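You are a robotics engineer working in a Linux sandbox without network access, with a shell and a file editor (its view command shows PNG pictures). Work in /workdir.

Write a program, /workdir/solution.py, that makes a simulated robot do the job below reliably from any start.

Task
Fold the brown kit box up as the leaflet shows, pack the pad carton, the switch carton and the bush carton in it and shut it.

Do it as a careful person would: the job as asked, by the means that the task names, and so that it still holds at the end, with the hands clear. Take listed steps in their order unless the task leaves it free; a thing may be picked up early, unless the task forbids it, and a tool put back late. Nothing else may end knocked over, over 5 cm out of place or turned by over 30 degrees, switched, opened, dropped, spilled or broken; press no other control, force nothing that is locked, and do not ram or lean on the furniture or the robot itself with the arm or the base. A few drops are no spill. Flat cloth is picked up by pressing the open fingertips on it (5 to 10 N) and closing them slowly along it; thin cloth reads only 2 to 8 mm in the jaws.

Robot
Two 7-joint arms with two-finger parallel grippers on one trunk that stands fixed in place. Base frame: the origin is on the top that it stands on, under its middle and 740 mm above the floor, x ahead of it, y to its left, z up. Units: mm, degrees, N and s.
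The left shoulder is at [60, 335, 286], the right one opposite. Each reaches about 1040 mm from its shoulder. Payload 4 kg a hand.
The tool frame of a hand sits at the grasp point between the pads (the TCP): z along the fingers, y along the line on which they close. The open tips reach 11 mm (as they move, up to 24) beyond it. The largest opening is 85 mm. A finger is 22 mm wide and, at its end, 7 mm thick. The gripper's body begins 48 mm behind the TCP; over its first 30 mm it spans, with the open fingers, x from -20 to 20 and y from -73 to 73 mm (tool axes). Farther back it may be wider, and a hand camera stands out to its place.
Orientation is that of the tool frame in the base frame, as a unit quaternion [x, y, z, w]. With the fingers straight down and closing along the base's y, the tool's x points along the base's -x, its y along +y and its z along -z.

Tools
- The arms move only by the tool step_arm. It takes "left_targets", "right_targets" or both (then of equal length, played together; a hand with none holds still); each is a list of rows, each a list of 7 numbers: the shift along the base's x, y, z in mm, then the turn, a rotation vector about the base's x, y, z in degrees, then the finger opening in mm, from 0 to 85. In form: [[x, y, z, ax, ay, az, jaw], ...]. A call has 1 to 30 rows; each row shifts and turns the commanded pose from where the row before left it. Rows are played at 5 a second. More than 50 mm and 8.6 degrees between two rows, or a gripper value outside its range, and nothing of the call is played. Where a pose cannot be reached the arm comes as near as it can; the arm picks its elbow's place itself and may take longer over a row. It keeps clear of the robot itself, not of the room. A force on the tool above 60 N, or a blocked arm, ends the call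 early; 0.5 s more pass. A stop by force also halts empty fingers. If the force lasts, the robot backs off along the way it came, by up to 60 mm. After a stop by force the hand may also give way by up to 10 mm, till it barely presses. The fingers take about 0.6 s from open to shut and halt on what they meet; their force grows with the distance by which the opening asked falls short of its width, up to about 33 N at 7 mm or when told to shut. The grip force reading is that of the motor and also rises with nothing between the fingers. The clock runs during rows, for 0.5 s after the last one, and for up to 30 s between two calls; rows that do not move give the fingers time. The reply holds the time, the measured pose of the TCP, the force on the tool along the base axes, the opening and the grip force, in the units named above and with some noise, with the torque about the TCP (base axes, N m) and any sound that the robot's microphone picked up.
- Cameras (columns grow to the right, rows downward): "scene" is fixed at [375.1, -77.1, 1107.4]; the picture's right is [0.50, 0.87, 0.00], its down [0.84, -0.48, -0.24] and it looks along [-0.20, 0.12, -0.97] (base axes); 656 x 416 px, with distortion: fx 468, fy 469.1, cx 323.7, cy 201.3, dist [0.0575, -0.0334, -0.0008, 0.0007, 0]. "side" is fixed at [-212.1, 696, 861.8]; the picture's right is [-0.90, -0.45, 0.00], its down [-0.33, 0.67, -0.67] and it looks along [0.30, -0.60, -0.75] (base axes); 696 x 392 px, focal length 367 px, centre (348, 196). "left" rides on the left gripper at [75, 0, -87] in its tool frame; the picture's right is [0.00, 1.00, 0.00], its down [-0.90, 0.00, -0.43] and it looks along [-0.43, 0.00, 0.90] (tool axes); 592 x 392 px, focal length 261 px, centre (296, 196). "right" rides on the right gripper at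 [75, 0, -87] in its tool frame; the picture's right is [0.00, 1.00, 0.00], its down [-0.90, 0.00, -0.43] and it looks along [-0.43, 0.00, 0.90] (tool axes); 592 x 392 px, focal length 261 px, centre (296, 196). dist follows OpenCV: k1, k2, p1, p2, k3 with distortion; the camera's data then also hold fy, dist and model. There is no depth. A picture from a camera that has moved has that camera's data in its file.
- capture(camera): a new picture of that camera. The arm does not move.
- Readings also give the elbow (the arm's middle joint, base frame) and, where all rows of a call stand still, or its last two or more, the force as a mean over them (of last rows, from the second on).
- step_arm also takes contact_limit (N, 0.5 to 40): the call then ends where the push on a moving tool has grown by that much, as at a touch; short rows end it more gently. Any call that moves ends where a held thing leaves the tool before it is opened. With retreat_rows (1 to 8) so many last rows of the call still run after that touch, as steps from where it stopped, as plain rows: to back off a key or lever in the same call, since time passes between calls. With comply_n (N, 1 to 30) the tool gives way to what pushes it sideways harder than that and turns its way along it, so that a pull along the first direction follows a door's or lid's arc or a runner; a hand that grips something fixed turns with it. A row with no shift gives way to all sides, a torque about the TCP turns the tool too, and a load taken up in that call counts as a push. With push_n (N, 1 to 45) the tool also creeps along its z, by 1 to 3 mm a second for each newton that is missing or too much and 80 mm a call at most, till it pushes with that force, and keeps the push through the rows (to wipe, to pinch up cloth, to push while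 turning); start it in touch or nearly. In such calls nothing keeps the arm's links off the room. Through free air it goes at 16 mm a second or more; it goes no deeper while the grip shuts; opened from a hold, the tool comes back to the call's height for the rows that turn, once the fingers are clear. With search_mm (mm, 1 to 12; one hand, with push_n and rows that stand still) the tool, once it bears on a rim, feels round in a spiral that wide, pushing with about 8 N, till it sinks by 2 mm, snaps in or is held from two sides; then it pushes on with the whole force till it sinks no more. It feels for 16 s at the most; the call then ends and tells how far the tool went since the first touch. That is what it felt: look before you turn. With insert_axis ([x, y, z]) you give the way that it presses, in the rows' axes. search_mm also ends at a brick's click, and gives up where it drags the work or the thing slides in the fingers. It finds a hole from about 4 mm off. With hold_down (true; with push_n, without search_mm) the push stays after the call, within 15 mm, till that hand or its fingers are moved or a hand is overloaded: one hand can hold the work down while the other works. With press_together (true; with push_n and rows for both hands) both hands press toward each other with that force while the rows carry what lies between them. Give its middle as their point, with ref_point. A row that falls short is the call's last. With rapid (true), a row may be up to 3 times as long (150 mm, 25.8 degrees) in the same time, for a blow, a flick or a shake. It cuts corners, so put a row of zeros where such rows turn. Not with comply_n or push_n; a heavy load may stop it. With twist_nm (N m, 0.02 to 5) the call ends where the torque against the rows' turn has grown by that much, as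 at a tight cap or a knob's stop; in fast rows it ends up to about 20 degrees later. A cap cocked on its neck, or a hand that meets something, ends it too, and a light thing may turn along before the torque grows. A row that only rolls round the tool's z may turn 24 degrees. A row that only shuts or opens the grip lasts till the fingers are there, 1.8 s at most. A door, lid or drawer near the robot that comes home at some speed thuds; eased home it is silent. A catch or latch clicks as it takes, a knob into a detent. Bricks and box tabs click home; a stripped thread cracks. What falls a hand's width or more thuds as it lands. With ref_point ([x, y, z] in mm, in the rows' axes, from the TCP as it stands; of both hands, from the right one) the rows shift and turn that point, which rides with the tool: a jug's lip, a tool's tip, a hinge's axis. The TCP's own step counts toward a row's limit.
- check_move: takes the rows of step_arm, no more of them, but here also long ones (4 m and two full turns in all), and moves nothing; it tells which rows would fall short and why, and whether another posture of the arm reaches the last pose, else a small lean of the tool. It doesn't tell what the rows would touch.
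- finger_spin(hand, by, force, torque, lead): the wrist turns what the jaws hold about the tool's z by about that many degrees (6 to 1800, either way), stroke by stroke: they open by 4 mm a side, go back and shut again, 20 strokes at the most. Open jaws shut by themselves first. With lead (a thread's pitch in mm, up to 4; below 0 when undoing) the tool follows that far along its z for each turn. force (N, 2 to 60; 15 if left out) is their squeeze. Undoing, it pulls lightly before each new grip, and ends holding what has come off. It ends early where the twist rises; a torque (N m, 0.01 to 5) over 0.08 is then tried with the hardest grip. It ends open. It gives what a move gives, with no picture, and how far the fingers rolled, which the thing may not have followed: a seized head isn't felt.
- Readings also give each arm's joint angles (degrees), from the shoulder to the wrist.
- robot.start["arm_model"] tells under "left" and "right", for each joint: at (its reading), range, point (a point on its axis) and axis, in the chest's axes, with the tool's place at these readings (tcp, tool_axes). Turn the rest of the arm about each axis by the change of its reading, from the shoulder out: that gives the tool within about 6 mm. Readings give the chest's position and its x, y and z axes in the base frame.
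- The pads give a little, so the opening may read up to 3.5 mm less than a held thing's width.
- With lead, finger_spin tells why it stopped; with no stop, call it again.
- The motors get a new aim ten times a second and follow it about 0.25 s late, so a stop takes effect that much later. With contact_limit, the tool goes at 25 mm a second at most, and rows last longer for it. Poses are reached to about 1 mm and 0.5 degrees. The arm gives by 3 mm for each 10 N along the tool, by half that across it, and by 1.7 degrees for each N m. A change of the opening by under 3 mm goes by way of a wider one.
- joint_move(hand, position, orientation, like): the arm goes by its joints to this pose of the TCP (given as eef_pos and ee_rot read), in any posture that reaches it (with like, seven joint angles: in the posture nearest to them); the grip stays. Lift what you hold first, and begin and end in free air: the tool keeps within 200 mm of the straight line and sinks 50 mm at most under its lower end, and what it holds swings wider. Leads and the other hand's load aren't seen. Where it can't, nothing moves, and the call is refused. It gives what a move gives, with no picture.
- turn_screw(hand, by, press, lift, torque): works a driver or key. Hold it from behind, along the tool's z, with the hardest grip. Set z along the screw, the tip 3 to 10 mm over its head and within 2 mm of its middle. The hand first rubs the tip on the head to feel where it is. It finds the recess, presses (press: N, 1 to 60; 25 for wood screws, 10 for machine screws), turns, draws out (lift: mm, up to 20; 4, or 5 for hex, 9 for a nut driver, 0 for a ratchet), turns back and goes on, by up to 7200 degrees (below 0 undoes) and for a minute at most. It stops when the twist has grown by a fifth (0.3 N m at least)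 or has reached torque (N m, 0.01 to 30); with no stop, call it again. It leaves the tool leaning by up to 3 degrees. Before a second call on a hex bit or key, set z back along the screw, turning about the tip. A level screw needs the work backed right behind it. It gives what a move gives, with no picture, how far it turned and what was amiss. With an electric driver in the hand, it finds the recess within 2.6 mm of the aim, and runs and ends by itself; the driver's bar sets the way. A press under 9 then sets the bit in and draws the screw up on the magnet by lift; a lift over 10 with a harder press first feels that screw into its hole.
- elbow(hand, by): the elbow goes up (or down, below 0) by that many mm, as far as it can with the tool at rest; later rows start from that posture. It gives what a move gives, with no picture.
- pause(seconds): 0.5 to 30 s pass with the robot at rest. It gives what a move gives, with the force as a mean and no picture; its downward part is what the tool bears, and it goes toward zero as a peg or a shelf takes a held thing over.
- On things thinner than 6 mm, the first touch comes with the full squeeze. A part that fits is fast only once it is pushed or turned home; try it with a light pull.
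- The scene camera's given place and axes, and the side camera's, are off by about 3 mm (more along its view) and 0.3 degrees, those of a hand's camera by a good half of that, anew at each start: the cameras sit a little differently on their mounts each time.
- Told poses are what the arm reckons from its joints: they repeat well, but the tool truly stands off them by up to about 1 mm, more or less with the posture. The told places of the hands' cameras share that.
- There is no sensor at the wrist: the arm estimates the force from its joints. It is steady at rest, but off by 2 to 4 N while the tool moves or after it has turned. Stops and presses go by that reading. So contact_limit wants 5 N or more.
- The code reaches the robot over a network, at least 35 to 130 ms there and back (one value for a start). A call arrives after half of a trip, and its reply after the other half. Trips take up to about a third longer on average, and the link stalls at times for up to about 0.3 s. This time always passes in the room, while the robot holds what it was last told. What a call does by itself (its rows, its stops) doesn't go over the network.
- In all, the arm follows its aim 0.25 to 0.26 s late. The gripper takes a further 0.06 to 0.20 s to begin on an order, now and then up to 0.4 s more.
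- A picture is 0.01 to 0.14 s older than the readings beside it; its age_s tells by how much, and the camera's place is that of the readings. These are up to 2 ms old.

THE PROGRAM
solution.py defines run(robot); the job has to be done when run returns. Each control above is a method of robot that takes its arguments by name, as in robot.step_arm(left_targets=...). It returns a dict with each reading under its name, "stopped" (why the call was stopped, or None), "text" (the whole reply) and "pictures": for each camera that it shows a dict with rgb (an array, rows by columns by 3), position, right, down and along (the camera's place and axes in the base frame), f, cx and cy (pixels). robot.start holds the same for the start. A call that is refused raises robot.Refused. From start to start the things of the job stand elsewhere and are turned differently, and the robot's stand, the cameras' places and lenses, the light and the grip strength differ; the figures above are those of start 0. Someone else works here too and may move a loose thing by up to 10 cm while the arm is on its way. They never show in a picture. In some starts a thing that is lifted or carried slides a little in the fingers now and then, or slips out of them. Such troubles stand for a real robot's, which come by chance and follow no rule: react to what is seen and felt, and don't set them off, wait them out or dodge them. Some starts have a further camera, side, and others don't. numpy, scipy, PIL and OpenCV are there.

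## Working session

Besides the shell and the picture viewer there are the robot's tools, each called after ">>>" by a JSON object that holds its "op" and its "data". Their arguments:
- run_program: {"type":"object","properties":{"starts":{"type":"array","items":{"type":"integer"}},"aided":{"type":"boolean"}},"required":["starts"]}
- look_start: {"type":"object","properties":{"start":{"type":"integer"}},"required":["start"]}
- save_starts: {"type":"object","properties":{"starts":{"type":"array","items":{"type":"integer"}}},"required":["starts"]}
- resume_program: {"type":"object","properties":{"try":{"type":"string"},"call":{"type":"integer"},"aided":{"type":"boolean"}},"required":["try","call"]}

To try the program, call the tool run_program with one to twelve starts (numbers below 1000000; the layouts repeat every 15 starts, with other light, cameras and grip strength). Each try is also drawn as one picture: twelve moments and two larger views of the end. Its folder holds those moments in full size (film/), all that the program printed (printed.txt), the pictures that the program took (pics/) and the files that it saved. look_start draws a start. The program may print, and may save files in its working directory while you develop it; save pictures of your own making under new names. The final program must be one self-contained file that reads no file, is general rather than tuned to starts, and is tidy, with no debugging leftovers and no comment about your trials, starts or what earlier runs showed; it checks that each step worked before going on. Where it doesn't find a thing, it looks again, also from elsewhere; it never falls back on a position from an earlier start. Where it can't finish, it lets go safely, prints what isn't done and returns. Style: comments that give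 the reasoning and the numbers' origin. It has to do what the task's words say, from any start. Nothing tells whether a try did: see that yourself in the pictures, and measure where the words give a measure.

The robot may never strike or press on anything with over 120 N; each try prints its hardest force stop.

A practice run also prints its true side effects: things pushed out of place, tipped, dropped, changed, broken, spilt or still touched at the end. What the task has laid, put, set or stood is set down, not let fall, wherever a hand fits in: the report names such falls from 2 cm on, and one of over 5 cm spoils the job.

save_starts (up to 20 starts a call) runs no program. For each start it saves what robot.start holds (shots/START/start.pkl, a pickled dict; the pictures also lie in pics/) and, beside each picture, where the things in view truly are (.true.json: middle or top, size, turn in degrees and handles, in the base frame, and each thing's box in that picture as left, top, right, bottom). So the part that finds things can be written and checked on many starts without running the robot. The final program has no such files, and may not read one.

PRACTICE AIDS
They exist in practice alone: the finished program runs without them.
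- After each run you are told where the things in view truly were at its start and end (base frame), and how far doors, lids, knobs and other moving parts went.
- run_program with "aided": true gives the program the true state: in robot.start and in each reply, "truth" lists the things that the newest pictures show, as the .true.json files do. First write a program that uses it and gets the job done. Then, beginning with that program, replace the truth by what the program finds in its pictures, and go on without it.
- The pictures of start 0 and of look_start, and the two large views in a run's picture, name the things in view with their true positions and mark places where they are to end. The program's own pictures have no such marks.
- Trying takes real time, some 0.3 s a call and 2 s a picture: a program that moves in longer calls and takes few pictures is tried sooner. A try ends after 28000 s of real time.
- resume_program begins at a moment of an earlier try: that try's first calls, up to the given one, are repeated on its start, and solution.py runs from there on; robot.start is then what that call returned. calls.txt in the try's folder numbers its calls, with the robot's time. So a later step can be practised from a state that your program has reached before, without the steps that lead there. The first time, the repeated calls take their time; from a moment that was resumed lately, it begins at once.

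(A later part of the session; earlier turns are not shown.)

```bash
cd /workdir && cat src/p1_geometry.py src/p2_arm.py
```

```text
import itertools
import re
from collections import namedtuple

import cv2
import numpy as np
from scipy import ndimage, optimize
from scipy.spatial.distance import cdist
from scipy.spatial.transform import Rotation

# ---------------------------------------------------------------- geometry

X, Y, Z = np.eye(3)
HANDS = ("left", "right")
OTHER = {"left": "right", "right": "left"}
Pose = namedtuple("Pose", "p R jaw")  # a hand: TCP, tool axes as columns, opening


class Trouble(Exception):
    """A step could not be done."""


class Unreachable(Trouble):
    """The arms can't do a thing where it lies."""


def _turn(degrees, i, j):
    a = np.radians(degrees)
    m = np.zeros(np.shape(a) + (3, 3))
    m[..., 3 - i - j, 3 - i - j] = 1
    m[..., i, i] = m[..., j, j] = np.cos(a)
    m[..., j, i] = np.sin(a)
    m[..., i, j] = -m[..., j, i]
    return m


def rx(degrees):
    return _turn(degrees, 1, 2)


def ry(degrees):
    return _turn(degrees, 2, 0)


def rz(degrees):
    return _turn(degrees, 0, 1)


def about(axis, degrees):
    return Rotation.from_rotvec(np.asarray(axis, float) * degrees, degrees=True).as_matrix()


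def sin(degrees):
    return np.sin(np.radians(degrees))


def cos(degrees):
    return np.cos(np.radians(degrees))


def atan2(y, x):
    return np.degrees(np.arctan2(y, x))


def acos(x):
    return np.degrees(np.arccos(np.clip(x, -1, 1)))


def wrap(degrees):
    return (degrees + 180) % 360 - 180


def norm(v):
    return np.sqrt(np.einsum("...i,...i->...", v, v))


def unit(v):
    v = np.asarray(v, float)
    return v / np.maximum(norm(v), 1e-9)[..., None]


def turn_between(r0, r1):
    return Rotation.from_matrix(r1 @ r0.T).as_rotvec(degrees=True)


class Place(namedtuple("Place", "x y yaw")):
    """Where a thing lies on the bench."""

    def to_base(self, points):
        return np.asarray(points, float) @ rz(self.yaw).T + [self.x, self.y, 0]

    def from_base(self, points):
        return (np.asarray(points, float) - [self.x, self.y, 0]) @ rz(self.yaw)

    def pose(self, pose):
        return Pose(self.to_base(pose.p), rz(self.yaw) @ pose.R, pose.jaw)


def ramp(value, low, high):
    return np.clip((value - low) / (high - low), 0, 1)


def oblong(length, width, z=0.0, x=0.0):
    return np.array([[-1, -1, 0], [1, -1, 0], [1, 1, 0], [-1, 1, 0]]) * [length / 2, width / 2, 0] + [x, 0, z]


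def grid(xs, ys, yaws):
    return np.stack(np.meshgrid(xs, ys, yaws), -1).reshape(-1, 3).astype(float)


def between(a, b, mm, degrees, jaw=85.0):
    """The poses after a up to b, in steps no longer than those given."""
    turn = turn_between(a.R, b.R)
    n = int(max(norm(b.p - a.p) / mm, norm(turn) / degrees, abs(b.jaw - a.jaw) / jaw)) + 1
    return [Pose(a.p + (b.p - a.p) * t, about(turn, t) @ a.R, a.jaw + (b.jaw - a.jaw) * t)
            for t in np.arange(1, n + 1) / n]


def filled(path, mm=25.0, degrees=8.0):
    return path[:1] + [p for a, b in zip(path, path[1:]) for p in between(a, b, mm, degrees)]


def stacked(paths):
    """Paths of equal length as one Pose of arrays (step, path, ...)."""
    return Pose(*(np.array([[pose[k] for pose in step] for step in zip(*paths)]) for k in range(3)))


def shifted(pose, by):
    return Pose(pose.p + by, pose.R, pose.jaw)


def reach(jaw):
    """How far the fingertips stand beyond the TCP: they swing on links of 57.5 mm,
    from 11 mm when open to 24 mm when shut."""
    return np.sqrt(57.5 ** 2 - (jaw / 2 - 5.5) ** 2) - 33.0


def tip_at(point, axes, jaw, y=0.0, x=0.0):
    """The pose that puts the spot (x, y) of the fingertips' plane at a point."""
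    return Pose(np.asarray(point, float) - axes @ [x, y, reach(jaw)], axes, float(jaw))


def facing(z, x):
    """Tool axes with the fingers along z and the camera towards x."""
    z = unit(z)
    x = unit(x - z * np.dot(x, z))
    return np.column_stack([x, np.cross(z, x), z])


# ---------------------------------------------------------------- the arms

# From robot.start["arm_model"] turned back to zero. The right arm is the left one's
# mirror image and has the same readings.
SHOULDER = np.array([60.0, 330.0, 285.7])
UPPER = np.array([0.0, 11.75, 420.76])
FORE = np.array([0.0, -12.9, 314.36])
WRIST_TO_TCP = 309.5
LOW = np.array([-175.0, -126, -175, 2, -175, -117, -175])
HIGH = np.array([175.0, 126, 175, 145, 175, 117, 175])
MIRROR = {"left": np.ones(3), "right": np.array([1.0, -1.0, 1.0])}

# Balls (x, y, z, radius; tool frame) that cover the hand, as measured in pictures:
# palm, body, wrist, the block behind, the camera and the wide housing over the camera.
HAND_BALLS = np.array([
    [0, 0, -68, 27], [0, 0, -108, 43], [0, 0, -150, 43], [0, 0, -200, 43], [0, 0, -255, 48],
    [-42, 0, -93, 25], [80, 0, -98, 24], [58, 26, -150, 28], [58, -26, -150, 28]], float)
ARM_RADII = np.array([52.0, 52, 52, 54, 62, 50, 48, 46, 56])
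RADII = np.r_[ARM_RADII, HAND_BALLS[:, 3], [13, 13, 21, 21, 20, 20]]
TIPS = slice(18, 20)
NO_TIPS = np.r_[0:9, 11:15]  # of the hand's balls alone
Options = namedtuple("Options", "path q merit")

# The robot's fixed parts as rods (end, end, radius), as measured in pictures: the two
# arms' columns, and the camera post's foot, plate, pole and head.
STAND = [((60, 330, 0), (60, 330, 290), 54), ((60, -330, 0), (60, -330, 290), 54),
         ((0, 0, 0), (0, 0, 35), 50), ((-110, 16, 88), (50, 16, 88), 21),
         ((-110, -16, 88), (50, -16, 88), 21), ((-10, 0, 100), (-205, 0, 950), 24),
         ((-190, -60, 1000), (-190, 60, 1000), 70)]


def forward(hand, q):
    """Elbow, wrist, TCP and tool axes at joint angles q (any number of postures)."""
    q, m = np.asarray(q, float), MIRROR[hand]
    a = rz(-q[..., 0]) @ ry(q[..., 1])
    b = a @ rz(q[..., 2]) @ ry(q[..., 3])
    tool = b @ rz(q[..., 4]) @ ry(q[..., 5]) @ rz(q[..., 6] + 180)
    elbow = SHOULDER + a @ UPPER
    wrist = elbow + b @ FORE
    return elbow * m, wrist * m, (wrist + WRIST_TO_TCP * tool[..., 2]) * m, tool * m * m[:, None]


def postures(hand, p, axes, swivels):
    """Joint angles (..., posture, joint) for any number of poses, with the elbow swung out of
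    the upright by each of some angles and the wrist bent either way. A pose out of reach gets
    an elbow that is past its range."""
    m, swivel = MIRROR[hand], np.asarray(swivels, float)[:, None]
    tool = (axes * m * m[:, None])[..., None, :, :]
    aim = wrist = p[..., None, :] * m - WRIST_TO_TCP * tool[..., 2] - SHOULDER
    for _ in range(3):  # the links' small sideways offsets are taken up by iterating
        line, d = unit(aim), np.clip(norm(aim), 110, 735)[..., None]
        side = unit(np.cross(Z, line))
        along = (UPPER[2] ** 2 - FORE[2] ** 2 + d * d) / (2 * d)
        elbow = along * line + np.sqrt(UPPER[2] ** 2 - along ** 2) * (
            cos(swivel) * np.cross(line, side) + sin(swivel) * side)
        q1, q2 = -atan2(elbow[..., 1], elbow[..., 0]), acos(elbow[..., 2] / UPPER[2])
        a = rz(-q1) @ ry(q2)
        fore = np.einsum("...ji,...j->...i", a, line * d - elbow)
        q3, q4 = atan2(fore[..., 1], fore[..., 0]), acos(fore[..., 2] / FORE[2])
        b = a @ rz(q3) @ ry(q4)
        aim = wrist - UPPER[1] * a[..., 1] - FORE[1] * b[..., 1]
    c = np.swapaxes(b, -1, -2) @ tool * [-1, -1, 1]
    return np.concatenate([np.stack(
        [q1, q2, q3, q4, atan2(way * c[..., 1, 2], way * c[..., 0, 2]), way * acos(c[..., 2, 2]),
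         atan2(way * c[..., 2, 1], -way * c[..., 2, 0])], -1) for way in (1, -1)], -2)


def compliance(hand, q):
    """How far the TCP gives (mm) for each newton: the 0.3 mm of the robot's description, and
    more at full stretch, where the four large joints yield (1100 N m a radian, as measured)."""
    levers = (forward(hand, q + 0.01 * np.eye(7)[:4])[2] - forward(hand, q)[2]) / np.radians(0.01)
    return 0.3 * np.eye(3) + levers.T @ levers / 1100e3


def joint_room(q):
    """Degrees left to the nearest end of a joint's range. The folded elbow's count double
    (that limit is one of distance alone), and a nearly straight elbow counts as an end."""
    room = np.minimum(q - LOW, HIGH - q)
    room[..., 3] = np.minimum(q[..., 3] - 12, 2 * (HIGH[3] - q[..., 3]))
    return room.min(-1)


def follow(hand, q, path):
    """The joint angles (pose, posture, joint) that step_arm takes along a path from each of
    the postures q: it moves the joints as little as it can. Also each posture's worst miss."""
    m, q = MIRROR[hand], np.array(q, float)
    trace, miss = [], np.zeros(len(q))
    for pose in path:
        tool = pose.R * m * m[:, None]
        aim = pose.p * m - WRIST_TO_TCP * tool[:, 2]
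        for _ in range(3):
            frames = [rz(-q[:, 0])]
            for k, turn in enumerate((ry, rz, ry, rz, ry, rz), 1):
                frames.append(frames[-1] @ turn(q[:, k]))
            axes = np.stack([f[..., 1 if k % 2 else 2] for k, f in enumerate(frames)], 1)
            axes[:, 0] *= -1
            fore = frames[3] @ FORE
            arm = frames[1] @ UPPER + fore
            levers = np.stack([arm, arm, fore, fore, 0 * arm, 0 * arm, 0 * arm], 1)
            jacobian = np.concatenate([np.cross(axes, levers) / 300, axes], 2)
            d = tool @ np.swapaxes(frames[6] * [-1, -1, 1], 1, 2)
            twist = np.stack([d[:, 2, 1] - d[:, 1, 2], d[:, 0, 2] - d[:, 2, 0],
                              d[:, 1, 0] - d[:, 0, 1]], 1) / 2
            error = np.concatenate([(aim - SHOULDER - arm) / 300, twist], 1)
            square = np.swapaxes(jacobian, 1, 2) @ jacobian + 1e-3 * np.eye(6)
            q = q + np.degrees((jacobian @ np.linalg.solve(square, error[..., None]))[..., 0])
        miss = np.maximum(miss, 300 * norm(error))
        trace.append(q)
    return np.array(trace), miss


def hand_balls(p, axes, jaw):
    """The middles of the balls that cover a hand; the last six are tips and knuckles."""
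    jaw = np.asarray(jaw, float)
    fingers = [np.stack([0 * jaw, way * y, z], -1)
               for y, z in ((jaw / 2 + 4, reach(jaw) - 14), (jaw / 2 + 16, reach(jaw) - 48),
                            (46 + jaw / 6, -62 - jaw / 5)) for way in (1, -1)]
    fixed = np.broadcast_to(HAND_BALLS[:, :3], jaw.shape + (len(HAND_BALLS), 3))
    local = np.concatenate([fixed, np.stack(fingers, -2)], -2)
    return local @ np.swapaxes(axes, -1, -2) + p[..., None, :]


def arm_balls(hand, q, jaw):
    """The middles of the balls (RADII) that cover an arm and its hand."""
    elbow, wrist, p, axes = forward(hand, q)
    shoulder = SHOULDER * MIRROR[hand]
    links = [shoulder + (elbow - shoulder) * t for t in (0.2, 0.4, 0.6, 0.8, 1.0)]
    links += [elbow + (wrist - elbow) * t for t in (0.25, 0.5, 0.75, 1.0)]
    return np.concatenate([np.stack(links, -2), hand_balls(p, axes, jaw)], -2)


def to_rod(points, a, b):
    d, w = np.subtract(b, a, dtype=float), points - a
    t = np.clip(np.einsum("...i,...i->...", w, d) / norm(d) ** 2, 0, 1)
    return norm(w - t[..., None] * d)


def to_balls(points, middles, radii):
    """Each point's distance from the nearest of some balls."""
    return (cdist(points.reshape(-1, 3), middles) - radii).min(-1).reshape(points.shape[:-1])


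BENCH = (1200.0, 750.0)


def block(place, faces):
    """A convex block as rows of outward normal and offset, from a normal and a point a face."""
    return np.array([[*n, n @ place.to_base(point)]
                     for normal, point in faces for n in [rz(place.yaw) @ unit(normal)]])


class Room:
    """What the arms keep clear of: the bench, the wall along its back, the leaflet's wedge of
    420 by 193 by 265 mm, and the robot's own stand."""

    def __init__(self, bench, leaflet):
        self.bench = bench
        self.blocks = [block(bench, [(-Y, BENCH[1] / 2 * Y)]), block(leaflet, [
            (X, 212 * X), (-X, -212 * X), (Z, 268 * Z), (rx(62) @ Z, -3 * Y), (rx(8) @ Y, 196 * Y)])]

    def inside(self, points):
        """How far points lie inside the bench's edge."""
        return (np.array(BENCH) / 2 - np.abs(self.bench.from_base(points)[..., :2])).min(-1)

    def places(self, step, yaws):
        places = grid(*(np.arange(-size / 2, size / 2, step) for size in BENCH), yaws)
        return self.bench.to_base(places) + self.bench.yaw * Z

    def gaps(self, points, stand=True):
        gap = np.where(stand, np.min([to_rod(points, a, b) - r for a, b, r in STAND], 0), np.inf)
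        for faces in self.blocks:
            gap = np.minimum(gap, (points @ faces[:, :3].T - faces[:, 3]).max(-1))
        return gap

    def clearance(self, hand, q, jaw, others=(), floor=None):
        """The least gap between an arm and the room, itself and other sets of balls. Without
        a floor to stay over, the fingers may touch the bench and the hand come close to it."""
        balls = arm_balls(hand, q, jaw)
        gap = self.gaps(balls)
        gap[..., :2] = 500  # the upper arm grows out of its column
        upper = to_rod(balls[..., 9:, :], SHOULDER * MIRROR[hand], balls[..., 4:5, :]) - 50
        gap[..., 9:] = np.minimum(gap[..., 9:], upper)
        if floor is None:
            height = balls[..., 2] + 20
            height[..., TIPS] = 500
        else:
            height = balls[..., 2] - floor
        gap = np.minimum(gap, height)
        for middles, radii in others:
            gap = np.minimum(gap, to_balls(balls, middles, radii))
        return (gap - RADII).min(-1)

    def merit(self, hand, q, jaw, others=()):
        """How good a run of postures (step, ..., joint) is: below 0 it can't be played, at 1
        there is ample room both in the joints and round the arm."""
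        leap = np.abs(np.diff(q, axis=0, prepend=q[:1])).max((0, -1))
        merit = np.minimum((joint_room(q).min(0) - 3) / 17, np.minimum((100 - leap) / 40, 1))
        fit = merit > 0
        if fit.any():
            jaw = np.broadcast_to(jaw, q.shape[:-1])
            gap = self.clearance(hand, q[:, fit], jaw[:, fit], others).min(0)
            merit[fit] = np.minimum(merit[fit], (gap - 6) / 34)
        return merit

    def options(self, hand, paths, others=(), swivels=(-35, 0, 35)):
        """The ways in which an arm could play any of some paths (a Pose of arrays: step, path),
        reckoned with the elbow's swing held fixed: each one's path, postures and merit."""
        span = norm(paths.p - WRIST_TO_TCP * paths.R[..., 2] - SHOULDER * MIRROR[hand])
        near = np.nonzero((span.min(0) > 240) & (span.max(0) < 730))[0]
        q = postures(hand, paths.p[:, near], paths.R[:, near], swivels)
        merit = self.merit(hand, q, paths.jaw[:, near, None], others)
        path, posture = np.nonzero(merit > 0)
        return Options(near[path], q[:, path, posture], merit[path, posture])

    def rehearse(self, hand, q, path, others=()):
        """The postures that an arm will really go through along a path, and their merit."""
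        path = filled(path)
        trace, miss = follow(hand, [q], path)
        merit = self.merit(hand, trace, np.array([[pose.jaw] for pose in path]), others)
        leap = np.abs(np.diff(trace, axis=0, prepend=trace[:1])).max()
        return trace[:, 0], min(merit[0], 2 - miss[0], (40 - leap) / 20)

    def way(self, hand, q0, q1, jaw, others, floor):
        """Postures that lead from q0 to q1 by straight lines in the joints: two random trees
        are grown till they meet, and the result is cut short. None if there is no way."""
        ends = np.array([q0, q1])
        end_gaps = self.clearance(hand, ends, jaw, others, floor)

        def free(a, b):
            line = np.linspace(a, b, int(np.abs(b - a).max() / 2.5) + 2)
            # 35 mm are asked for, less close to an end that has less itself.
            near_end = end_gaps - 2 + 0.6 * np.abs(line[:, None] - ends).max(-1)
            wanted = np.minimum(35, near_end.min(1))
            return (self.clearance(hand, line, jaw, others, floor) >= wanted).all()

        def branch(tree, k):
            return [] if k is None else branch(tree, tree[k][1]) + [tree[k][0]]

        def nearest(tree, q):
            return int(norm((np.array([node for node, _ in tree]) - q) * weight).argmin())

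        if free(q0, q1):
            return [q0, q1]
        weight = np.array([1, 1.5, 1, 1.2, 0.6, 0.8, 0.3])
        chance = np.random.default_rng(0)
        trees = [[(q0, None)], [(q1, None)]]
        for n in range(3000):
            grown, other = trees[n % 2], trees[1 - n % 2]
            aim = q0 + (q1 - q0) * chance.random(7) + chance.normal(0, 15 + n / 60, 7)
            aim[[1, 3]] *= chance.uniform(0.3, 1.0, 2)  # the free space is overhead
            aim = np.clip(aim, LOW + 8, HIGH - 8)
            k = nearest(grown, aim)
            step = aim - grown[k][0]
            new = grown[k][0] + step * min(1, chance.uniform(15, 70) / np.abs(step).max())
            if not free(grown[k][0], new):
                continue
            grown.append((new, k))
            k = nearest(other, new)
            if free(new, other[k][0]):
                found = branch(grown, len(grown) - 1) + branch(other, k)[::-1]
                found = found[::-1] if n % 2 else found
                short, k = [q0], 0
                while k < len(found) - 1:
                    k = next(j for j in range(len(found) - 1, k, -1)
                             if j == k + 1 or free(found[k], found[j]))
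                    short.append(found[k])
                return short
        return None


class Arms:
    """Moves the robot, and keeps track of the poses that it has been told."""

    def __init__(self, robot):
        self.robot, self.room, self.clicks = robot, None, 0
        self.reply = robot.pause(seconds=0.5)
        self.told = {hand: self.measured(hand) for hand in HANDS}

    def measured(self, hand):
        return Pose(np.array(self.reply[hand + "_eef_pos"]),
                    Rotation.from_quat(self.reply[hand + "_ee_rot"]).as_matrix(),
                    float(np.clip(self.reply[hand + "_width"], 0, 85)))

    def joints(self, hand):
        return np.array(self.reply[hand + "_joint angles"])

    def force(self, hand):
        return np.array(self.reply[hand + "_wrist_force"])

    def balls(self, hand):
        return arm_balls(hand, self.joints(hand), self.told[hand].jaw), RADII

    def wait(self, seconds):
        self.reply = self.robot.pause(seconds=seconds)

    def resync(self, hand):
        self.told[hand] = self.measured(hand)._replace(jaw=self.told[hand].jaw)

    def play(self, hand, path, mm=10.0, degrees=5.0, jaw=12.0, rest=0, laden=False, **options):
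        """Take a hand through some poses, by at most so much a row. True if it got to the
        end, False if it was stopped or a pose was out of its reach."""
        poses = [p for a, b in zip([self.told[hand]] + path, path)
                 for p in between(a, b, mm, degrees, jaw)] + [path[-1]] * rest
        while poses:
            poses = between(self.told[hand], poses[0], 45, 8) + poses[1:]
            batch, poses = poses[:30], poses[30:]
            rows = [[*(b.p - a.p).tolist(), *turn_between(a.R, b.R).tolist(),
                     float(np.clip(b.jaw, 0, 85))] for a, b in zip([self.told[hand]] + batch, batch)]
            self.reply = self.robot.step_arm(**{hand + "_targets": rows}, **options)
            self.told[hand], text = batch[-1], self.reply["text"]
            self.clicks += sum(heard.count("click") for heard in re.findall("heard:.*", text))
            if self.reply["stopped"] or "out of reach" in text:
                row = re.search(r"stopped in row (\d+)", text)
                done = min(int(row.group(1)), len(batch)) if row else len(batch)
                self.told[hand] = batch[done - 1]
                self.resync(hand)
                if laden or "left the tool" not in text:
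                    return False
                poses = batch[done - 1:] + poses  # card that was only pressed on is reported too
        return True

    def travel(self, hand, pose, q, things, floor=25.0):
        """Go through free air to a pose in the posture q, clear of some sets of balls."""
        others = [self.balls(OTHER[hand])] + list(things)
        jaw = self.told[hand].jaw
        way = self.room.way(hand, self.joints(hand), q, jaw, others, floor)
        if way is None:
            raise Trouble("the %s arm finds no free way" % hand)
        for a, b in zip(way, way[1:]):
            # joint_move picks its own way; over short hops that is the straight one.
            hops = np.linspace(a, b, int(np.abs((b - a) * [1, 1, 1, 1, 1, 1, 0.4]).max() / 45) + 2)
            for hop in hops[1:] if np.abs(b - a).max() > 1 else []:
                self.hop(hand, hop)
        if norm(self.told[hand].p - pose.p) > 0.5 or abs(jaw - pose.jaw) > 0.5:
            self.play(hand, [pose], jaw=30)

    def hop(self, hand, q):
        _, _, p, axes = forward(hand, q)
        try:
            self.reply = self.robot.joint_move(
                hand=hand, position=p.tolist(), like=q.tolist(),
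                orientation=Rotation.from_matrix(axes).as_quat().tolist())
        except self.robot.Refused as why:
            raise Trouble("the %s arm can't move there: %s" % (hand, why))
        self.told[hand] = Pose(p, axes, self.told[hand].jaw)
        if self.reply["stopped"]:
            self.resync(hand)
            raise Trouble("the %s arm was stopped on its way" % hand)
```

```bash
cd /workdir && cat src/p3_box.py src/p4_jobs.py
```

```text
# ---------------------------------------------------------------- the box

# The flat blank as measured in the hand cameras' pictures. Box frame: the origin is under the
# middle of the floor, x points to the right side and y to the lid. The card is 3 mm thick and
# bends about its middle. pivot is a point of a panel's crease, out leads away from the crease.
CARD = 3.0
Panel = namedtuple("Panel", "parent pivot out length outline")


def _panels():
    def across(half):
        return half + [(-x, y) for x, y in half[::-1]]

    table = {
        "floor": (None, (0, 0), (0, 1), across([(96.5, -86.5), (96.5, 86.9)])),
        "front wall": ("floor", (0, -86.5), (0, -1), across([(97.5, -139.6), (97.5, -86.5)])),
        "wall top": ("front wall", (0, -139.6), (0, -1), across([(93.5, -146.4), (93.5, -139.6)])),
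        "inner wall": ("wall top", (0, -146.4), (0, -1), across([(91.5, -197.5), (93.5, -146.4)])),
        "back wall": ("floor", (0, 86.9), (0, 1), across([(97, 86.9), (97, 139.8)])),
        "lid": ("back wall", (0, 139.8), (0, 1), across([(92.2, 139.8), (92.2, 302.7)])),
        "flap": ("lid", (0, 302.7), (0, 1), across([(86, 302.7), (76, 346.7)]))}
    ear = [(100, 83.2), (148.3, 83.2), (148.3, 125), (138, 142.5), (100, 142.5)]
    wing = [(92.2, 146), (100, 147), (110, 154), (120, 165), (136, 194), (136, 277), (92.2, 295)]
    side = [(96.5, -84.5), (149.7, -84.5), (149.7, 84.5), (96.5, 84.5)]
    for which, s in (("left", -1), ("right", 1)):
        table[which + " side"] = ("floor", (96.5 * s, 0), (s, 0), np.multiply(side, [s, 1])[::s])
        table[which + " wing"] = ("lid", (92.2 * s, 235), (s, 0), np.multiply(wing, [s, 1])[::s])
        for end, e in (("front", -1), ("back", 1)):
            table["%s %s ear" % (which, end)] = (which + " side", (96.5 * s, 83.2 * e), (0, e),
                                                 np.multiply(ear, [s, e])[::s * e])
    panels = {}
    for name, (parent, pivot, out, outline) in table.items():
        pivot, out = np.r_[pivot, CARD / 2], np.r_[out, 0.0]
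        outline = np.c_[outline, np.full(len(outline), CARD / 2)]
        panels[name] = Panel(parent, pivot, out, ((outline - pivot) @ out).max(), outline)
    return panels


PANELS = _panels()


def frames(angles):
    """For each panel, the turn and the shift that take it from the flat blank to its place
    when the creases are at these angles (flat where none is given)."""
    found = {"floor": (np.eye(3), np.zeros(3))}
    for name, panel in PANELS.items():
        if panel.parent:
            turn, shift = found[panel.parent]
            own = turn @ about(np.cross(panel.out, Z), angles.get(name, 0.0))
            found[name] = own, shift + (turn - own) @ panel.pivot
    return found


def _dots(outline, step=14.0):
    rim = [a + (b - a) * t for a, b in zip(outline, np.roll(outline, -1, 0))
           for t in np.linspace(0, 1, int(norm(b - a) / step) + 1, endpoint=False)]
    low, high = outline.min(0), outline.max(0)
    inner = [(x, y, CARD / 2) for x in np.arange(low[0], high[0], 1.6 * step)
             for y in np.arange(low[1], high[1], 1.6 * step)
             if cv2.pointPolygonTest(outline[:, :2].astype(np.float32), (x, y), True) > 8]
    return np.array(rim + inner)


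DOTS = {name: _dots(panel.outline) for name, panel in PANELS.items()}


def card_dots(*states, above=-1.0, without=()):
    """Dots all over the card (box frame) in each of these states, above a height."""
    dots = np.vstack([DOTS[name] @ turn.T + shift
                      for angles in states for name, (turn, shift) in frames(angles).items()
                      if name not in without])
    return np.unique(dots[dots[:, 2] > above].round(), axis=0)


class Crease:
    """A panel's crease as it lies in the box frame. Its points are given by how far they are
    out (along the unfolded panel), up (where the panel points at 90 degrees) and along it."""

    def __init__(self, name, angles):
        panel = PANELS[name]
        turn, shift = frames(angles)[panel.parent]
        self.origin, self.out, self.up = turn @ panel.pivot + shift, turn @ panel.out, turn @ Z
        self.axis = np.cross(self.out, self.up)

    def point(self, out, up, along=0.0):
        return self.origin + out * self.out + up * self.up + along * self.axis

    def ray(self, degrees):
        return cos(degrees) * self.out + sin(degrees) * self.up


# ---------------------------------------------------------------- the folds

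def link(length, angle):
    return length * np.array([cos(angle), sin(angle)])


class Pusher:
    """Shut fingers that push a panel with their flank, the stiff way of the fingers. They lean
    along the crease as wanted, and 4 degrees inward so that the leading edge is the lowest."""

    def __init__(self, crease, along, lean, flip, stand=94):
        self.crease, self.along, self.lean, self.flip = crease, along, lean, flip
        self.axes = facing(-cos(lean) * crease.ray(stand) - sin(lean) * crease.axis,
                           flip * crease.ray(stand - 90))
        self.low = -np.sign(round(self.axes[:, 1] @ crease.up, 3))

    def at(self, out, up, flank=1, along=None):
        """The tips' leading (1) or trailing (-1) edge at a point."""
        point = self.crease.point(out, up, self.along if along is None else along)
        return tip_at(point, self.axes, 0, 7 * self.low, -11 * self.flip * flank)

    def against(self, hinge, angle, length, inset=16.0, gap=0.0, along=None):
        """Against the outside of a panel that points at an angle from a hinge (out, up): the
        flank on its edge while it overhangs, then the tips on its face, inset from the edge."""
        if angle < 90:
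            spot = length * cos(angle) + gap, max(-hinge[1], length * sin(angle) - inset)
        else:
            spot = (length - inset) * cos(angle), (length - inset) * sin(angle)
        face = np.add(hinge, spot) + CARD / 2 * np.array([sin(angle), max(0, -cos(angle))])
        return self.at(*face, 1 if angle < 184 else -1, along)

    def astride(self, out, up, twist):
        """Open fingers at the front wall: the lower one's flank holds the inner wall in, and a
        twist brings the upper one over the wall's top."""
        point = self.crease.point(out, up - 92 * abs(sin(self.lean)), 18 * np.sign(self.lean))
        axes = rz(twist * np.sign(self.lean)).T @ self.axes
        return tip_at(point, axes, 85, 49.5 * self.low, 11 * self.flip)


class Sweeper:
    """Shut fingers that swing an ear round, 38 mm from its crease and 28 mm down from its top."""

    def __init__(self, crease, axes):
        self.crease, self.axes = crease, axes
        self.hull = np.array([[x, y * way, z] for x in (-11, 11) for way in (-1, 1)
                              for y, z in ((7, 0), (13, -8), (13, -30))]) @ axes.T

    def at(self, angle, gap=0.0):
        c = self.crease
        return self.against(c.point(0, 0, 24 * np.sign(c.axis[2])) + 38 * c.ray(angle),
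                            c.ray(angle + 90), gap)

    def against(self, touch, ahead, gap):
        return tip_at(touch - ((self.hull @ ahead).max() + CARD / 2 + gap) * ahead, self.axes, 0)

    def nudge(self):
        """Round the corner and against the side, which the ear's fold has pushed outward."""
        c = self.crease
        return [self.against(c.point(out, 0, 36 * np.sign(c.axis[2])), c.up, gap)
                for out, gap in ((40, 18), (-25, 18), (-25, -4), (-25, 12))]


class LidHand:
    """The hand behind the lid, whose fingers close along the box. Spots are (out, up) from the
    back wall's crease; the hand stands at 90 degrees when upright, less when leaning back."""

    def __init__(self, lean, flip):
        self.crease, self.lean, self.flip = Crease("back wall", {}), lean, flip

    def at(self, spot, stand, jaw, ahead):
        """The line of the tips' plane that lies so far ahead of its middle, at a spot."""
        z = -cos(self.lean) * self.crease.ray(stand) - sin(self.lean) * self.crease.axis
        axes = facing(z, self.flip * np.cross(self.crease.ray(stand + 90), z))
        lowest = -11 * np.sign(round(axes[2, 0], 3))
        return tip_at(self.crease.point(*spot), axes, jaw, self.flip * ahead, lowest)

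    def round_flap(self, angle, stand, jaw, up=0):
        return self.at(link(216.5, angle) + link(12, stand) + (jaw / 7, up), stand, jaw, 0)

    def behind(self, angle, gap=0):
        return self.at(link(216, angle) - link(22, 80) + (gap + 3, 0), 60, 0, 7)

    def on_lid(self, lid, distance, jaw=0):
        spot = link(52.9, 90) + link(distance, 90 + lid) + link(CARD / 2, lid)
        return self.at(spot, 60, jaw, jaw / 2 + 7 * (lid < 60))

    def swing(self, start):
        return [self.behind(a) for a in np.linspace(start, 92, 5)] + [
            self.on_lid(lid, distance) for lid, distance in ((15, 135), (30, 120))]


def pressing(spot, azimuth, tilt, flip):
    """Shut fingers that press on a spot with an edge of their tips, leaning to an azimuth."""
    away = rz(azimuth) @ X
    return tip_at(spot, facing(-cos(tilt) * Z - sin(tilt) * away, -flip * away), 0, 0, -11 * flip)


def _holds(xs, ys, z=CARD, azimuths=range(0, 360, 30), tilts=((25, 1), (25, -1), (42, 1))):
    return [[shifted(pose, 75 * Z), pose] for pose in (
        pressing((x, y, z), azimuth, tilt, flip) for x in xs for y in ys
        for azimuth in azimuths for tilt, flip in tilts)]


LID_HANDS = [LidHand(lean, flip) for lean in (0, 12, -12, 24, -24) for flip in (1, -1)]
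TUCKERS = [Pusher(Crease("front wall", {}), 0, lean, flip, stand)
           for lean in (0, 15, -15, 30, -30) for stand in (72, 60, 48) for flip in (1, -1)]
HOLDS = {"floor": _holds((-40, 0, 40), (-30, 50)), "lid": _holds((-25, 0, 25), (180, 220)),
         "front": [[way.at(20, 110), way.at(3, 30), way.at(50, 30), way.at(-14, 75)] for way in TUCKERS]}
HOLD_STACKS = {panel: stacked(paths) for panel, paths in HOLDS.items()}


class Job:
    """A piece of work on some panels for one hand, while the other holds the box: the ways to do
    it, and each one's main poses (box frame) beside the states that the card then is in."""

    def __init__(self, hold, ways, outline, states, panels):
        self.hold, self.ways, self.paths = hold, ways, [outline(way) for way in ways]
        self.stack, self.card = stacked(self.paths), card_dots(*states)
        self.raised = self.card[self.card[:, 2] > 8]
        # The balls stand out beyond the real fingers by some 8 mm.
        gaps = [(to_balls(balls, card_dots(state, without=panels), CARD / 2) - RADII[9:])[:, NO_TIPS].min(1)
                for balls, state in zip(hand_balls(*self.stack), states)]
        self.merit = (np.min(gaps, 0) + 8) / 12
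        self.hold_merit = np.ones(len(HOLDS.get(hold, ())))
        if hold in ("floor", "lid"):
            balls = hand_balls(*HOLD_STACKS[hold])[1]
            self.hold_merit = (to_balls(balls, self.raised, CARD / 2) - RADII[9:]).min(1) / 12


def pushers(crease, alongs, leans=(0, 15, -15, 30, -30)):
    return [Pusher(crease, along, lean, flip) for lean in leans for along in alongs for flip in (1, -1)]


def bent(angles, name, angle):
    """The state with one crease at an angle. A side's ears meet the flat card at 135 degrees,
    and are bent back from there on."""
    ears = {name.replace("side", end + " ear"): -2.8 * (angle - 135) for end in ("front", "back")}
    return {**angles, **(ears if "side" in name and angle > 135 else {}), name: angle}


def fold_job(angles, name, top):
    length = PANELS[name].length
    alongs = (0, 18, -18) if "wing" in name else (0, 30, -30)
    return Job(PANELS[name].parent, pushers(Crease(name, angles), alongs), lambda way: [
        way.at(length + 10, 85), way.at(length + 10, 0),
        *(way.against((0, 0), angle, length) for angle in (45, 90, 125, top))],
        [bent(angles, name, angle) for angle in (0, 20, 45, 90, 125, top)], [name])


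def ear_job(angles, name, top):
    ways = [Sweeper(Crease(name, angles), about(rz(azimuth) @ X, tilt) @ facing(-Z, rz(roll) @ X))
            for tilt, azimuth in [(0, 0)] + [(22, a) for a in range(0, 360, 45)]
            for roll in (0, 90, 180, 270)]
    now, front = angles[name], "front" in name
    return Job("floor", ways, lambda way: [
        shifted(way.at(now, 14), 65 * Z), way.at(now, 14), *map(way.at, (20, 60, 110, top)),
        *way.nudge()[1:3] * front],
        [bent(angles, name, angle) for angle in (now, now, 20, 60, 110, top, 85, 85)], [name])


# Front wall, wall top and inner wall (degrees) and the tips' inset, on the way over. The inner
# crease is folded first and goes soft. Then the wall top stays steep and carries the tabs clear
# over the floor; folded first itself, it would jam them on the floor short of their slots.
FRONT = ("front wall", "wall top", "inner wall")
ROLL = ((0, 20, 34, 13), (0, 20, 60, 13), (0, 20, 88, 16), (10, 22, 80, 14), (30, 25, 78, 12),
        (55, 25, 78, 9), (80, 25, 78, 4), (90, 30, 80, 21), (90, 45, 85, 16))


def roll_path(way):
    end = 18 * np.sign(way.lean)
    return [way.against(link(53.1, a) + link(6.8, a + b), a + b + c, 51.1, inset, along=end)
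            for a, b, c, inset in ROLL]


def roll_job(angles, name, top):
    ways = pushers(Crease(name, angles), (53, -53, 0), (27, -27, 22, -22, 31, -31))
    states = [(0, 0, 0), ROLL[0], *ROLL[2::2], (top, top, top)]
    return Job("floor", ways, lambda way: [
        way.at(124, 85), way.at(124, 0), *roll_path(way)[2::2], way.astride(-7, 56, 12)],
        [{**angles, **dict(zip(FRONT, state))} for state in states],
        FRONT + ("left front ear", "right front ear"))


LID = ("back wall", "lid", "flap", "left wing", "right wing")


def raise_job(angles, name, top):
    return Job("floor", LID_HANDS, lambda way: [
        way.round_flap(0, 95, 50, 70), way.round_flap(0, 95, 50), way.round_flap(72, 113, 0),
        way.behind(22, 30), way.behind(55), way.behind(top + 9)],
        [bent(angles, name, angle) for angle in (0, 0, 72, 22, 48, top + 5)], LID)


def pack_job(angles, name, top):
    """Only that some hand reaches straight down into the box."""
    return Job(None, range(0, 360, 90), lambda roll: [
        tip_at((SLOTS[name], 3, z), facing(-Z, rz(roll) @ X), 70) for z in (90, 7)], [angles] * 2, [])


def lid_slope(angles):
    """The direction of the lid's far edge from the foot of the back wall."""
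    return angles["back wall"] + 0.75 * angles.get("lid", 0)


def shut_job(angles, name, top):
    return Job("front", LID_HANDS, lambda way: [
        shifted(way.behind(lid_slope(angles), 30), 80 * Z), way.behind(lid_slope(angles), 30),
        way.behind(65), way.behind(92), way.on_lid(45, 100), way.on_lid(top, 76, 85)],
        [angles, angles, {**angles, "back wall": 65}]
        + [{**angles, "back wall": 90, name: angle} for angle in (5, 45, top)], LID)


# The leaflet's steps; those of a stage can be taken in either order. top is how far the crease
# is bent, result what is left of that: held for some seconds, a crease keeps 58 % of its bend.
# - The sides end upright, or their ears would stand too high for the inner wall to pass.
# - The front ears end a little short of square, so that the front wall closes them.
# - The wings end leaning inward and so find their way between the sides by themselves.
# - The flap ends far short of square: it springs against the front wall and keeps the lid shut.
# Wings and flap are creased while the bench still backs the lid. The back wall only stays up
# once the wings hook behind the back ears; till then the lid's weight draws it back.
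Step = namedtuple("Step", "name job top result")
SET_TIME = 4.5  # seconds; a longer hold adds nothing
SLOTS = {"pad": -2, "switch": 55, "bush": -57}  # a row across the box, with equal gaps of 11 mm
STAGES = [
    [Step(s + " side", fold_job, 157, {s + " side": 89, s + " front ear": -30, s + " back ear": -30})
     for s in HANDS],
    [Step(s + " front ear", ear_job, 152, {s + " front ear": 84}) for s in HANDS],
    [Step("front wall", roll_job, 90, dict.fromkeys(FRONT + ("left front ear", "right front ear"), 90))],
    [Step(s + " back ear", ear_job, 155, {s + " back ear": 89}) for s in HANDS],
    [Step(s + " wing", fold_job, 165, {s + " wing": 96}) for s in HANDS],
    [Step("flap", fold_job, 108, {"flap": 62})],
    [Step("back wall", raise_job, 90, {"back wall": 39})],
    *([Step(name, pack_job, 0, {})] for name in SLOTS),
    [Step("lid", shut_job, 90, {"back wall": 89, "lid": 91, "flap": 88})]]
```

```bash
cd /workdir && cat src/p4b_plan.py src/p5b_eyes.py
```

```text
# ---------------------------------------------------------------- planning

Plan = namedtuple("Plan", "merit hand way q hold hold_q")


def plans(room, job, place, now=None, enough=1.0, cache=None):
    """Ways to share a job out between the arms with the box at a place, the best first.
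    Of equally good ones, those that move the joints least from where they are now are liked."""
    def effort(hand, q):
        return 0 * q[..., 0] if now is None else np.abs(q - now[hand]).max(-1) / 1500

    found, cache = [], {} if cache is None else cache
    for hand in HANDS:
        other = OTHER[hand]
        work = room.options(hand, place.pose(job.stack))
        work = work._replace(merit=np.minimum(work.merit, job.merit[work.path]))
        if not (work.merit > 0).any():
            continue
        if job.hold is None:
            found.append((work.merit.max(), Plan(work.merit.max(), hand, *[None] * 4)))
            continue
        if (other, job.hold) not in cache:
            holds = room.options(other, place.pose(HOLD_STACKS[job.hold]))
            backed = (room.inside(place.to_base(HOLD_STACKS[job.hold].p[1, holds.path])) - 15) / 25
            holds = holds._replace(merit=np.minimum(holds.merit, backed))
            cache[other, job.hold] = holds, arm_balls(other, holds.q[-1], 0.0)
        holds, hold_balls = cache[other, job.hold]
        hold_merit = np.minimum(holds.merit, job.hold_merit[holds.path])
        cost = effort(hand, work.q[0]) + 0.15 * work.path / len(job.ways)
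        best = 0.0
        for k in np.argsort(cost - work.merit)[:12]:
            usable = np.nonzero(hold_merit > max(best - 0.2, 0))[0]
            if not len(usable) or work.merit[k] < best - 0.2 or (now is None and best >= enough):
                break
            balls = arm_balls(hand, work.q[:, k], job.stack.jaw[:, work.path[k]])
            gap = (to_balls(hold_balls[usable], balls.reshape(-1, 3), np.tile(RADII, len(balls)))
                   - RADII).min(1)
            merit = np.minimum(np.minimum(hold_merit[usable], work.merit[k]), (gap - 8) / 34)
            liking = merit - cost[k] - effort(other, holds.q[1, usable])
            i = usable[liking.argmax()]
            best = max(best, merit[liking.argmax()])
            found.append((liking.max(), Plan(merit[liking.argmax()], hand, work.path[k], work.q[0, k],
                                             holds.path[i], holds.q[0, i])))
        if now is None and best >= enough:
            break
    return [plan for _, plan in sorted(found, key=lambda f: -f[0]) if plan.merit > 0]




def footing(room, place, whole=False):
    """How well the bench bears the box: the middle strip on which the hands press and over which
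    its weight lies, or the whole of its floor."""
    spots = np.vstack([oblong(120, 280)] + [oblong(204, 184)] * whole)
    return room.inside(place.to_base(spots)).min()


def suits(room, job, place, cache, moved=True):
    """The merit of a place for a job. Where the box already lies, a near thing will do."""
    card, gap = (job.card, 6) if moved else (job.raised, -3)
    if footing(room, place, job.hold in (None, "front")) < (0 if moved else -15):
        return 0.0
    if room.gaps(place.to_base(card)).min() < gap:
        return 0.0
    return max([plan.merit for plan in plans(room, job, place, enough=0.6, cache=cache)], default=0.0)


def shift_between(a, b):
    """How far the box's corners go from one place to the other."""
    return np.hypot(b.x - a.x, b.y - a.y) + 2.2 * abs(wrap(b.yaw - a.yaw))


def good_places(room, stages, now, yaws, toll):
    """Places for the box, the best first: those where most of the coming jobs can be done
    without moving it again. A sample of the bench is tried, then the best ones' neighbours."""
    def worth(place):
        count, sure, cache = 0.0, 1.0, {}
        for jobs in stages:
            for merit in sorted((suits(room, job, place, cache) for job in jobs), reverse=True):
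                sure *= ramp(merit, 0.1, 0.6) ** 0.5
                count += sure
            if sure < 0.05:
                break
        return count - toll(place) if count else -np.inf

    outline = stages[0][0].card[::9]
    places = [place for place in map(Place._make, room.places(25, yaws - room.bench.yaw))
              if np.hypot(place.x, place.y) < 750 and footing(room, place) > 0
              and room.gaps(place.to_base(outline)).min() > 6]
    places.sort(key=lambda place: shift_between(now, place))
    tried = {place: worth(place) for place in places[::len(places) // 150 + 1]}
    for step in (20, 20, 10):
        for best in sorted(tried, key=tried.get)[-3:]:
            for move in np.vstack([np.eye(3), -np.eye(3)]) * [step, step, 0.4 * step * (len(yaws) > 1)]:
                place = Place(*(best + move).round(3))
                tried[place] = tried[place] if place in tried else worth(place)
    return [place for place in sorted(tried, key=tried.get)[::-1] if np.isfinite(tried[place])]


def glide(a, b):
    """The places after a up to b, some 25 mm apart."""
    line = np.linspace(a, b._replace(yaw=a.yaw + wrap(b.yaw - a.yaw)), int(shift_between(a, b) / 25) + 2)
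    return list(map(Place._make, line[1:]))


def box_route(room, angles, start, goal):
    """Places by which the box can slide to a goal, straight or by way of one other place. Flat
    card may lie under the robot's feet, and is drawn out from there."""
    dots = card_dots(angles)[::2]

    def slack(place):
        points = place.to_base(dots)
        return np.array([room.gaps(points, stand=dots[:, 2] > 8).min(), footing(room, place) + 25])

    least = np.minimum(np.minimum(slack(start), slack(goal)) - 1, 8)
    turn = wrap(goal.yaw - start.yaw)
    stops = [Place(*(start + move)) for move in grid(*[np.arange(-240, 241, 30)] * 2, [0, turn / 2, turn])]
    stops.sort(key=lambda stop: shift_between(start, stop) + shift_between(stop, goal))
    for route in ([glide(start, goal)], (glide(start, stop) + glide(stop, goal) for stop in stops)):
        for places in route:
            if all((slack(place) >= least).all() for place in places):
                return places
    return None


def wall_grips(angles):
    """Pinches on the sides that stand upright, with the fingers still open."""
    return [tip_at(crease.point(0, 26, along), facing(-cos(lean) * Z - sin(lean) * crease.axis, flip * crease.axis), 3)._replace(jaw=30)
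            for lean in (0, 15, -15, 30, -30) for along in (0, 35, -35) for flip in (1, -1)
            for side in HANDS if angles.get(side + " side", 0) > 75
            for crease in [Crease(side + " side", angles)]]


Carton = namedtuple("Carton", "place size z")  # size as it lies: length, width, height


def carton_dots(carton):
    length, width, height = carton.size
    dots = grid(np.linspace(-length / 2, length / 2, 9), np.linspace(-width / 2, width / 2, 7),
                [carton.z + height / 2, carton.z + height])
    return carton.place.to_base(dots)


def carton_grips(carton, others, spare):
    """The grips on a carton (its frame) for which the fingers, opened by so much more than
    its width, have room among other things. The upright ones come first."""
    found = {}
    for tilt, turn in itertools.product((0, 12, -12, 24, -24, 36, -36), (0, 180, 90, 270)):
        width = carton.size[1 if turn % 180 == 0 else 0]
        height = max(4, carton.size[2] - 24) + 11 * abs(sin(tilt))
        grip = tip_at(height * Z, rz(turn) @ ry(tilt) @ facing(-Z, X), width)
        p, axes, _ = carton.place.pose(shifted(grip, carton.z * Z))
        if width < 75 and (to_balls(hand_balls(p, axes, min(85, width + spare)), others, 0) - RADII[9:]).min() > -2:
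            found[tilt, turn] = grip
    return found


def carton_route(room, carton, goal, dots):
    """Twelve points for a carton's underside, from over where it lies to over a goal: above the
    bench, well away from the robot's stand, and no higher than the dots underneath demand."""
    a, b = (np.array([*c.place[:2], 0.0]) for c in (carton, goal))
    radius, t = np.hypot(*carton.size[:2]) / 2, np.linspace(0, 1, 12)[:, None]
    bends = grid(*[np.arange(-240, 241, 40)] * 2, [0])
    routes = a + (b - a) * t + 4 * t * (1 - t) * bends[:, None]
    below = cdist(routes.reshape(-1, 3)[:, :2], dots[:, :2]) < radius + 12 + norm(b - a) / 15
    routes[..., 2] = (below * dots[:, 2]).max(1).reshape(-1, 12) + 14
    gap = np.min([room.gaps(routes + z * Z) for z in (15, 70)], 0)[:, 1:-1]
    edge = room.inside(routes)[:, 1:-1].min(1)
    cost = (norm(bends) + 2 * np.maximum(0, 140 - gap).mean(1) + 3 * np.maximum(0, 70 - edge)
            + 5 * routes[..., 2].mean(1))
    cost[(gap.min(1) < radius + 5) | (edge < 20)] = np.inf
    return routes[cost.argmin()] if np.isfinite(cost.min()) else None


def carton_paths(room, carton, goals, dots):
    """Hand paths (base frame) that take a carton to one of some goals: over it, at it, along a
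    route and at the goal. With each path goes its goal."""
    found, picks = [], carton_grips(carton, dots, 14)
    for goal in goals:
        route, puts = carton_route(room, carton, goal, dots), carton_grips(goal, dots, 6)
        if route is None:
            continue
        t = np.linspace(0, 1, len(route))
        yaws = carton.place.yaw + wrap(goal.place.yaw - carton.place.yaw) * t
        # Close by its column an arm can only reach with the hand leaning outward.
        middle = route[len(route) // 2]
        lean_axis = unit(np.cross(Z, middle - SHOULDER * [1, np.sign(middle[1]), 1]))
        for key, lean in itertools.product(picks.keys() & puts.keys(), (0, 25)):
            grip, leans = picks[key], lean * np.minimum(1, 3 * np.minimum(t, 1 - t))
            turns = [about(lean_axis, a) @ rz(yaw) for a, yaw in zip(leans, yaws)]
            at, to = (c.place.pose(shifted(grip, c.z * Z)) for c in (carton, goal))
            way = [Pose(point + 45 * sin(a) * Z + turn @ grip.p, turn @ grip.R, grip.jaw)
                   for point, turn, a in zip(route, turns, leans)]
            over = shifted(at, 75 * Z)._replace(jaw=min(85, grip.jaw + 18))
            found.append((abs(key[0]) + lean + abs(yaws[-1] - yaws[0]) / 20, [over, at, *way, to], goal))
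    found.sort(key=lambda f: f[0] + 2 * goals.index(f[2]))
    return [f[1] for f in found], [f[2] for f in found]


def best_arm(room, paths, now):
    """An arm for one of some paths (base frame; the earlier, the better liked): the hand, the
    path's number and the postures along it. None if no arm can play any."""
    chances = []
    for hand in HANDS if paths else ():
        found = room.options(hand, stacked(paths))
        cost = np.abs(found.q[0] - now[hand]).max(-1) / 1000 + 0.4 * found.path / len(paths)
        chances += [(merit - c, c, hand, k, q) for merit, c, k, q in zip(found.merit, cost, found.path, found.q[0])]
    best, liking = None, -np.inf
    for hope, cost, hand, k, q in sorted(chances, key=lambda chance: -chance[0])[:40]:
        if hope < liking + 0.05:
            break
        trace, merit = room.rehearse(hand, q, paths[k])
        if merit > 0.05 and merit - cost > liking:
            best, liking = (hand, k, trace), merit - cost
    return best


class Eyes(Arms):
    """Keeps track of the box, its creases and the cartons, and moves the arms among them."""

    def __init__(self, robot):
        super().__init__(robot)
        self.box, self.angles, self.cartons, self.packed = None, {}, {}, {}
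        self.stages = [list(stage) for stage in STAGES]

    def packed_cartons(self):
        return {name: carton._replace(place=Place(*self.box.to_base([*carton.place[:2], 0])[:2],
                                                  self.box.yaw + carton.place.yaw))
                for name, carton in self.packed.items()}

    def things(self):
        dots = card_dots(self.angles, above=15)
        return [(self.box.to_base(dots), 4.0)] if len(dots) else []

    def holds(self, hand, width):
        return abs(self.measured(hand).jaw - width) < 5

    def withdraw(self, hand):
        if self.holding and self.holding[0] == hand:
            self.holding = None
            self.resync(hand)
        if self.told[hand].p[2] < 105:
            self.play(hand, [shifted(self.told[hand], (110 - self.told[hand].p[2]) * Z)], mm=25)

    def let_go(self, hand, jaw):
        self.play(hand, [self.told[hand]._replace(jaw=min(jaw, 85))], jaw=85, rest=3)
        self.withdraw(hand)

    def hands_off(self):
        for hand in sorted(HANDS, key=lambda hand: bool(self.holding) and self.holding[0] == hand):
            if self.measured(hand).jaw > self.told[hand].jaw + 2:
                self.let_go(hand, self.measured(hand).jaw + 15)
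            self.withdraw(hand)

    def make_way(self, hand, avoid):
        """Take an arm out of the way of some postures of the other, by as little as will do."""
        self.withdraw(hand)
        now, jaw = self.joints(hand), self.told[hand].jaw
        aloft = np.array([[a, b, 0, c, 0, np.copysign(d, now[5]), now[6]] for a in range(-150, 151, 15)
                          for b in (-30, -10, 10) for c in (50, 80) for d in (40, 90)])
        q = np.vstack([now, aloft, (now + aloft) / 2])
        others = [(arm_balls(OTHER[hand], posture, 85.0), RADII) for posture in avoid]
        gap = self.room.clearance(hand, q, jaw, [self.balls(OTHER[hand])] + others + self.things(), 40)
        k = np.argmax(np.minimum(gap, 40) - 0.02 * np.abs(q - now).max(1))
        if k:
            self.travel(hand, Pose(*forward(hand, q[k])[2:], jaw), q[k], self.things())

    def alone(self, paths):
        """Bring an arm to the start of one of some paths (base frame), with the other arm out
        of its way. Returns the hand and the path's number."""
        best = best_arm(self.room, paths, {hand: self.joints(hand) for hand in HANDS})
        if best is None:
            raise Unreachable("no arm reaches")
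        hand, k, trace = best
        self.withdraw(hand)
        self.make_way(OTHER[hand], trace[::3])
        self.travel(hand, paths[k][0], trace[0], self.things())
        return hand, k
```

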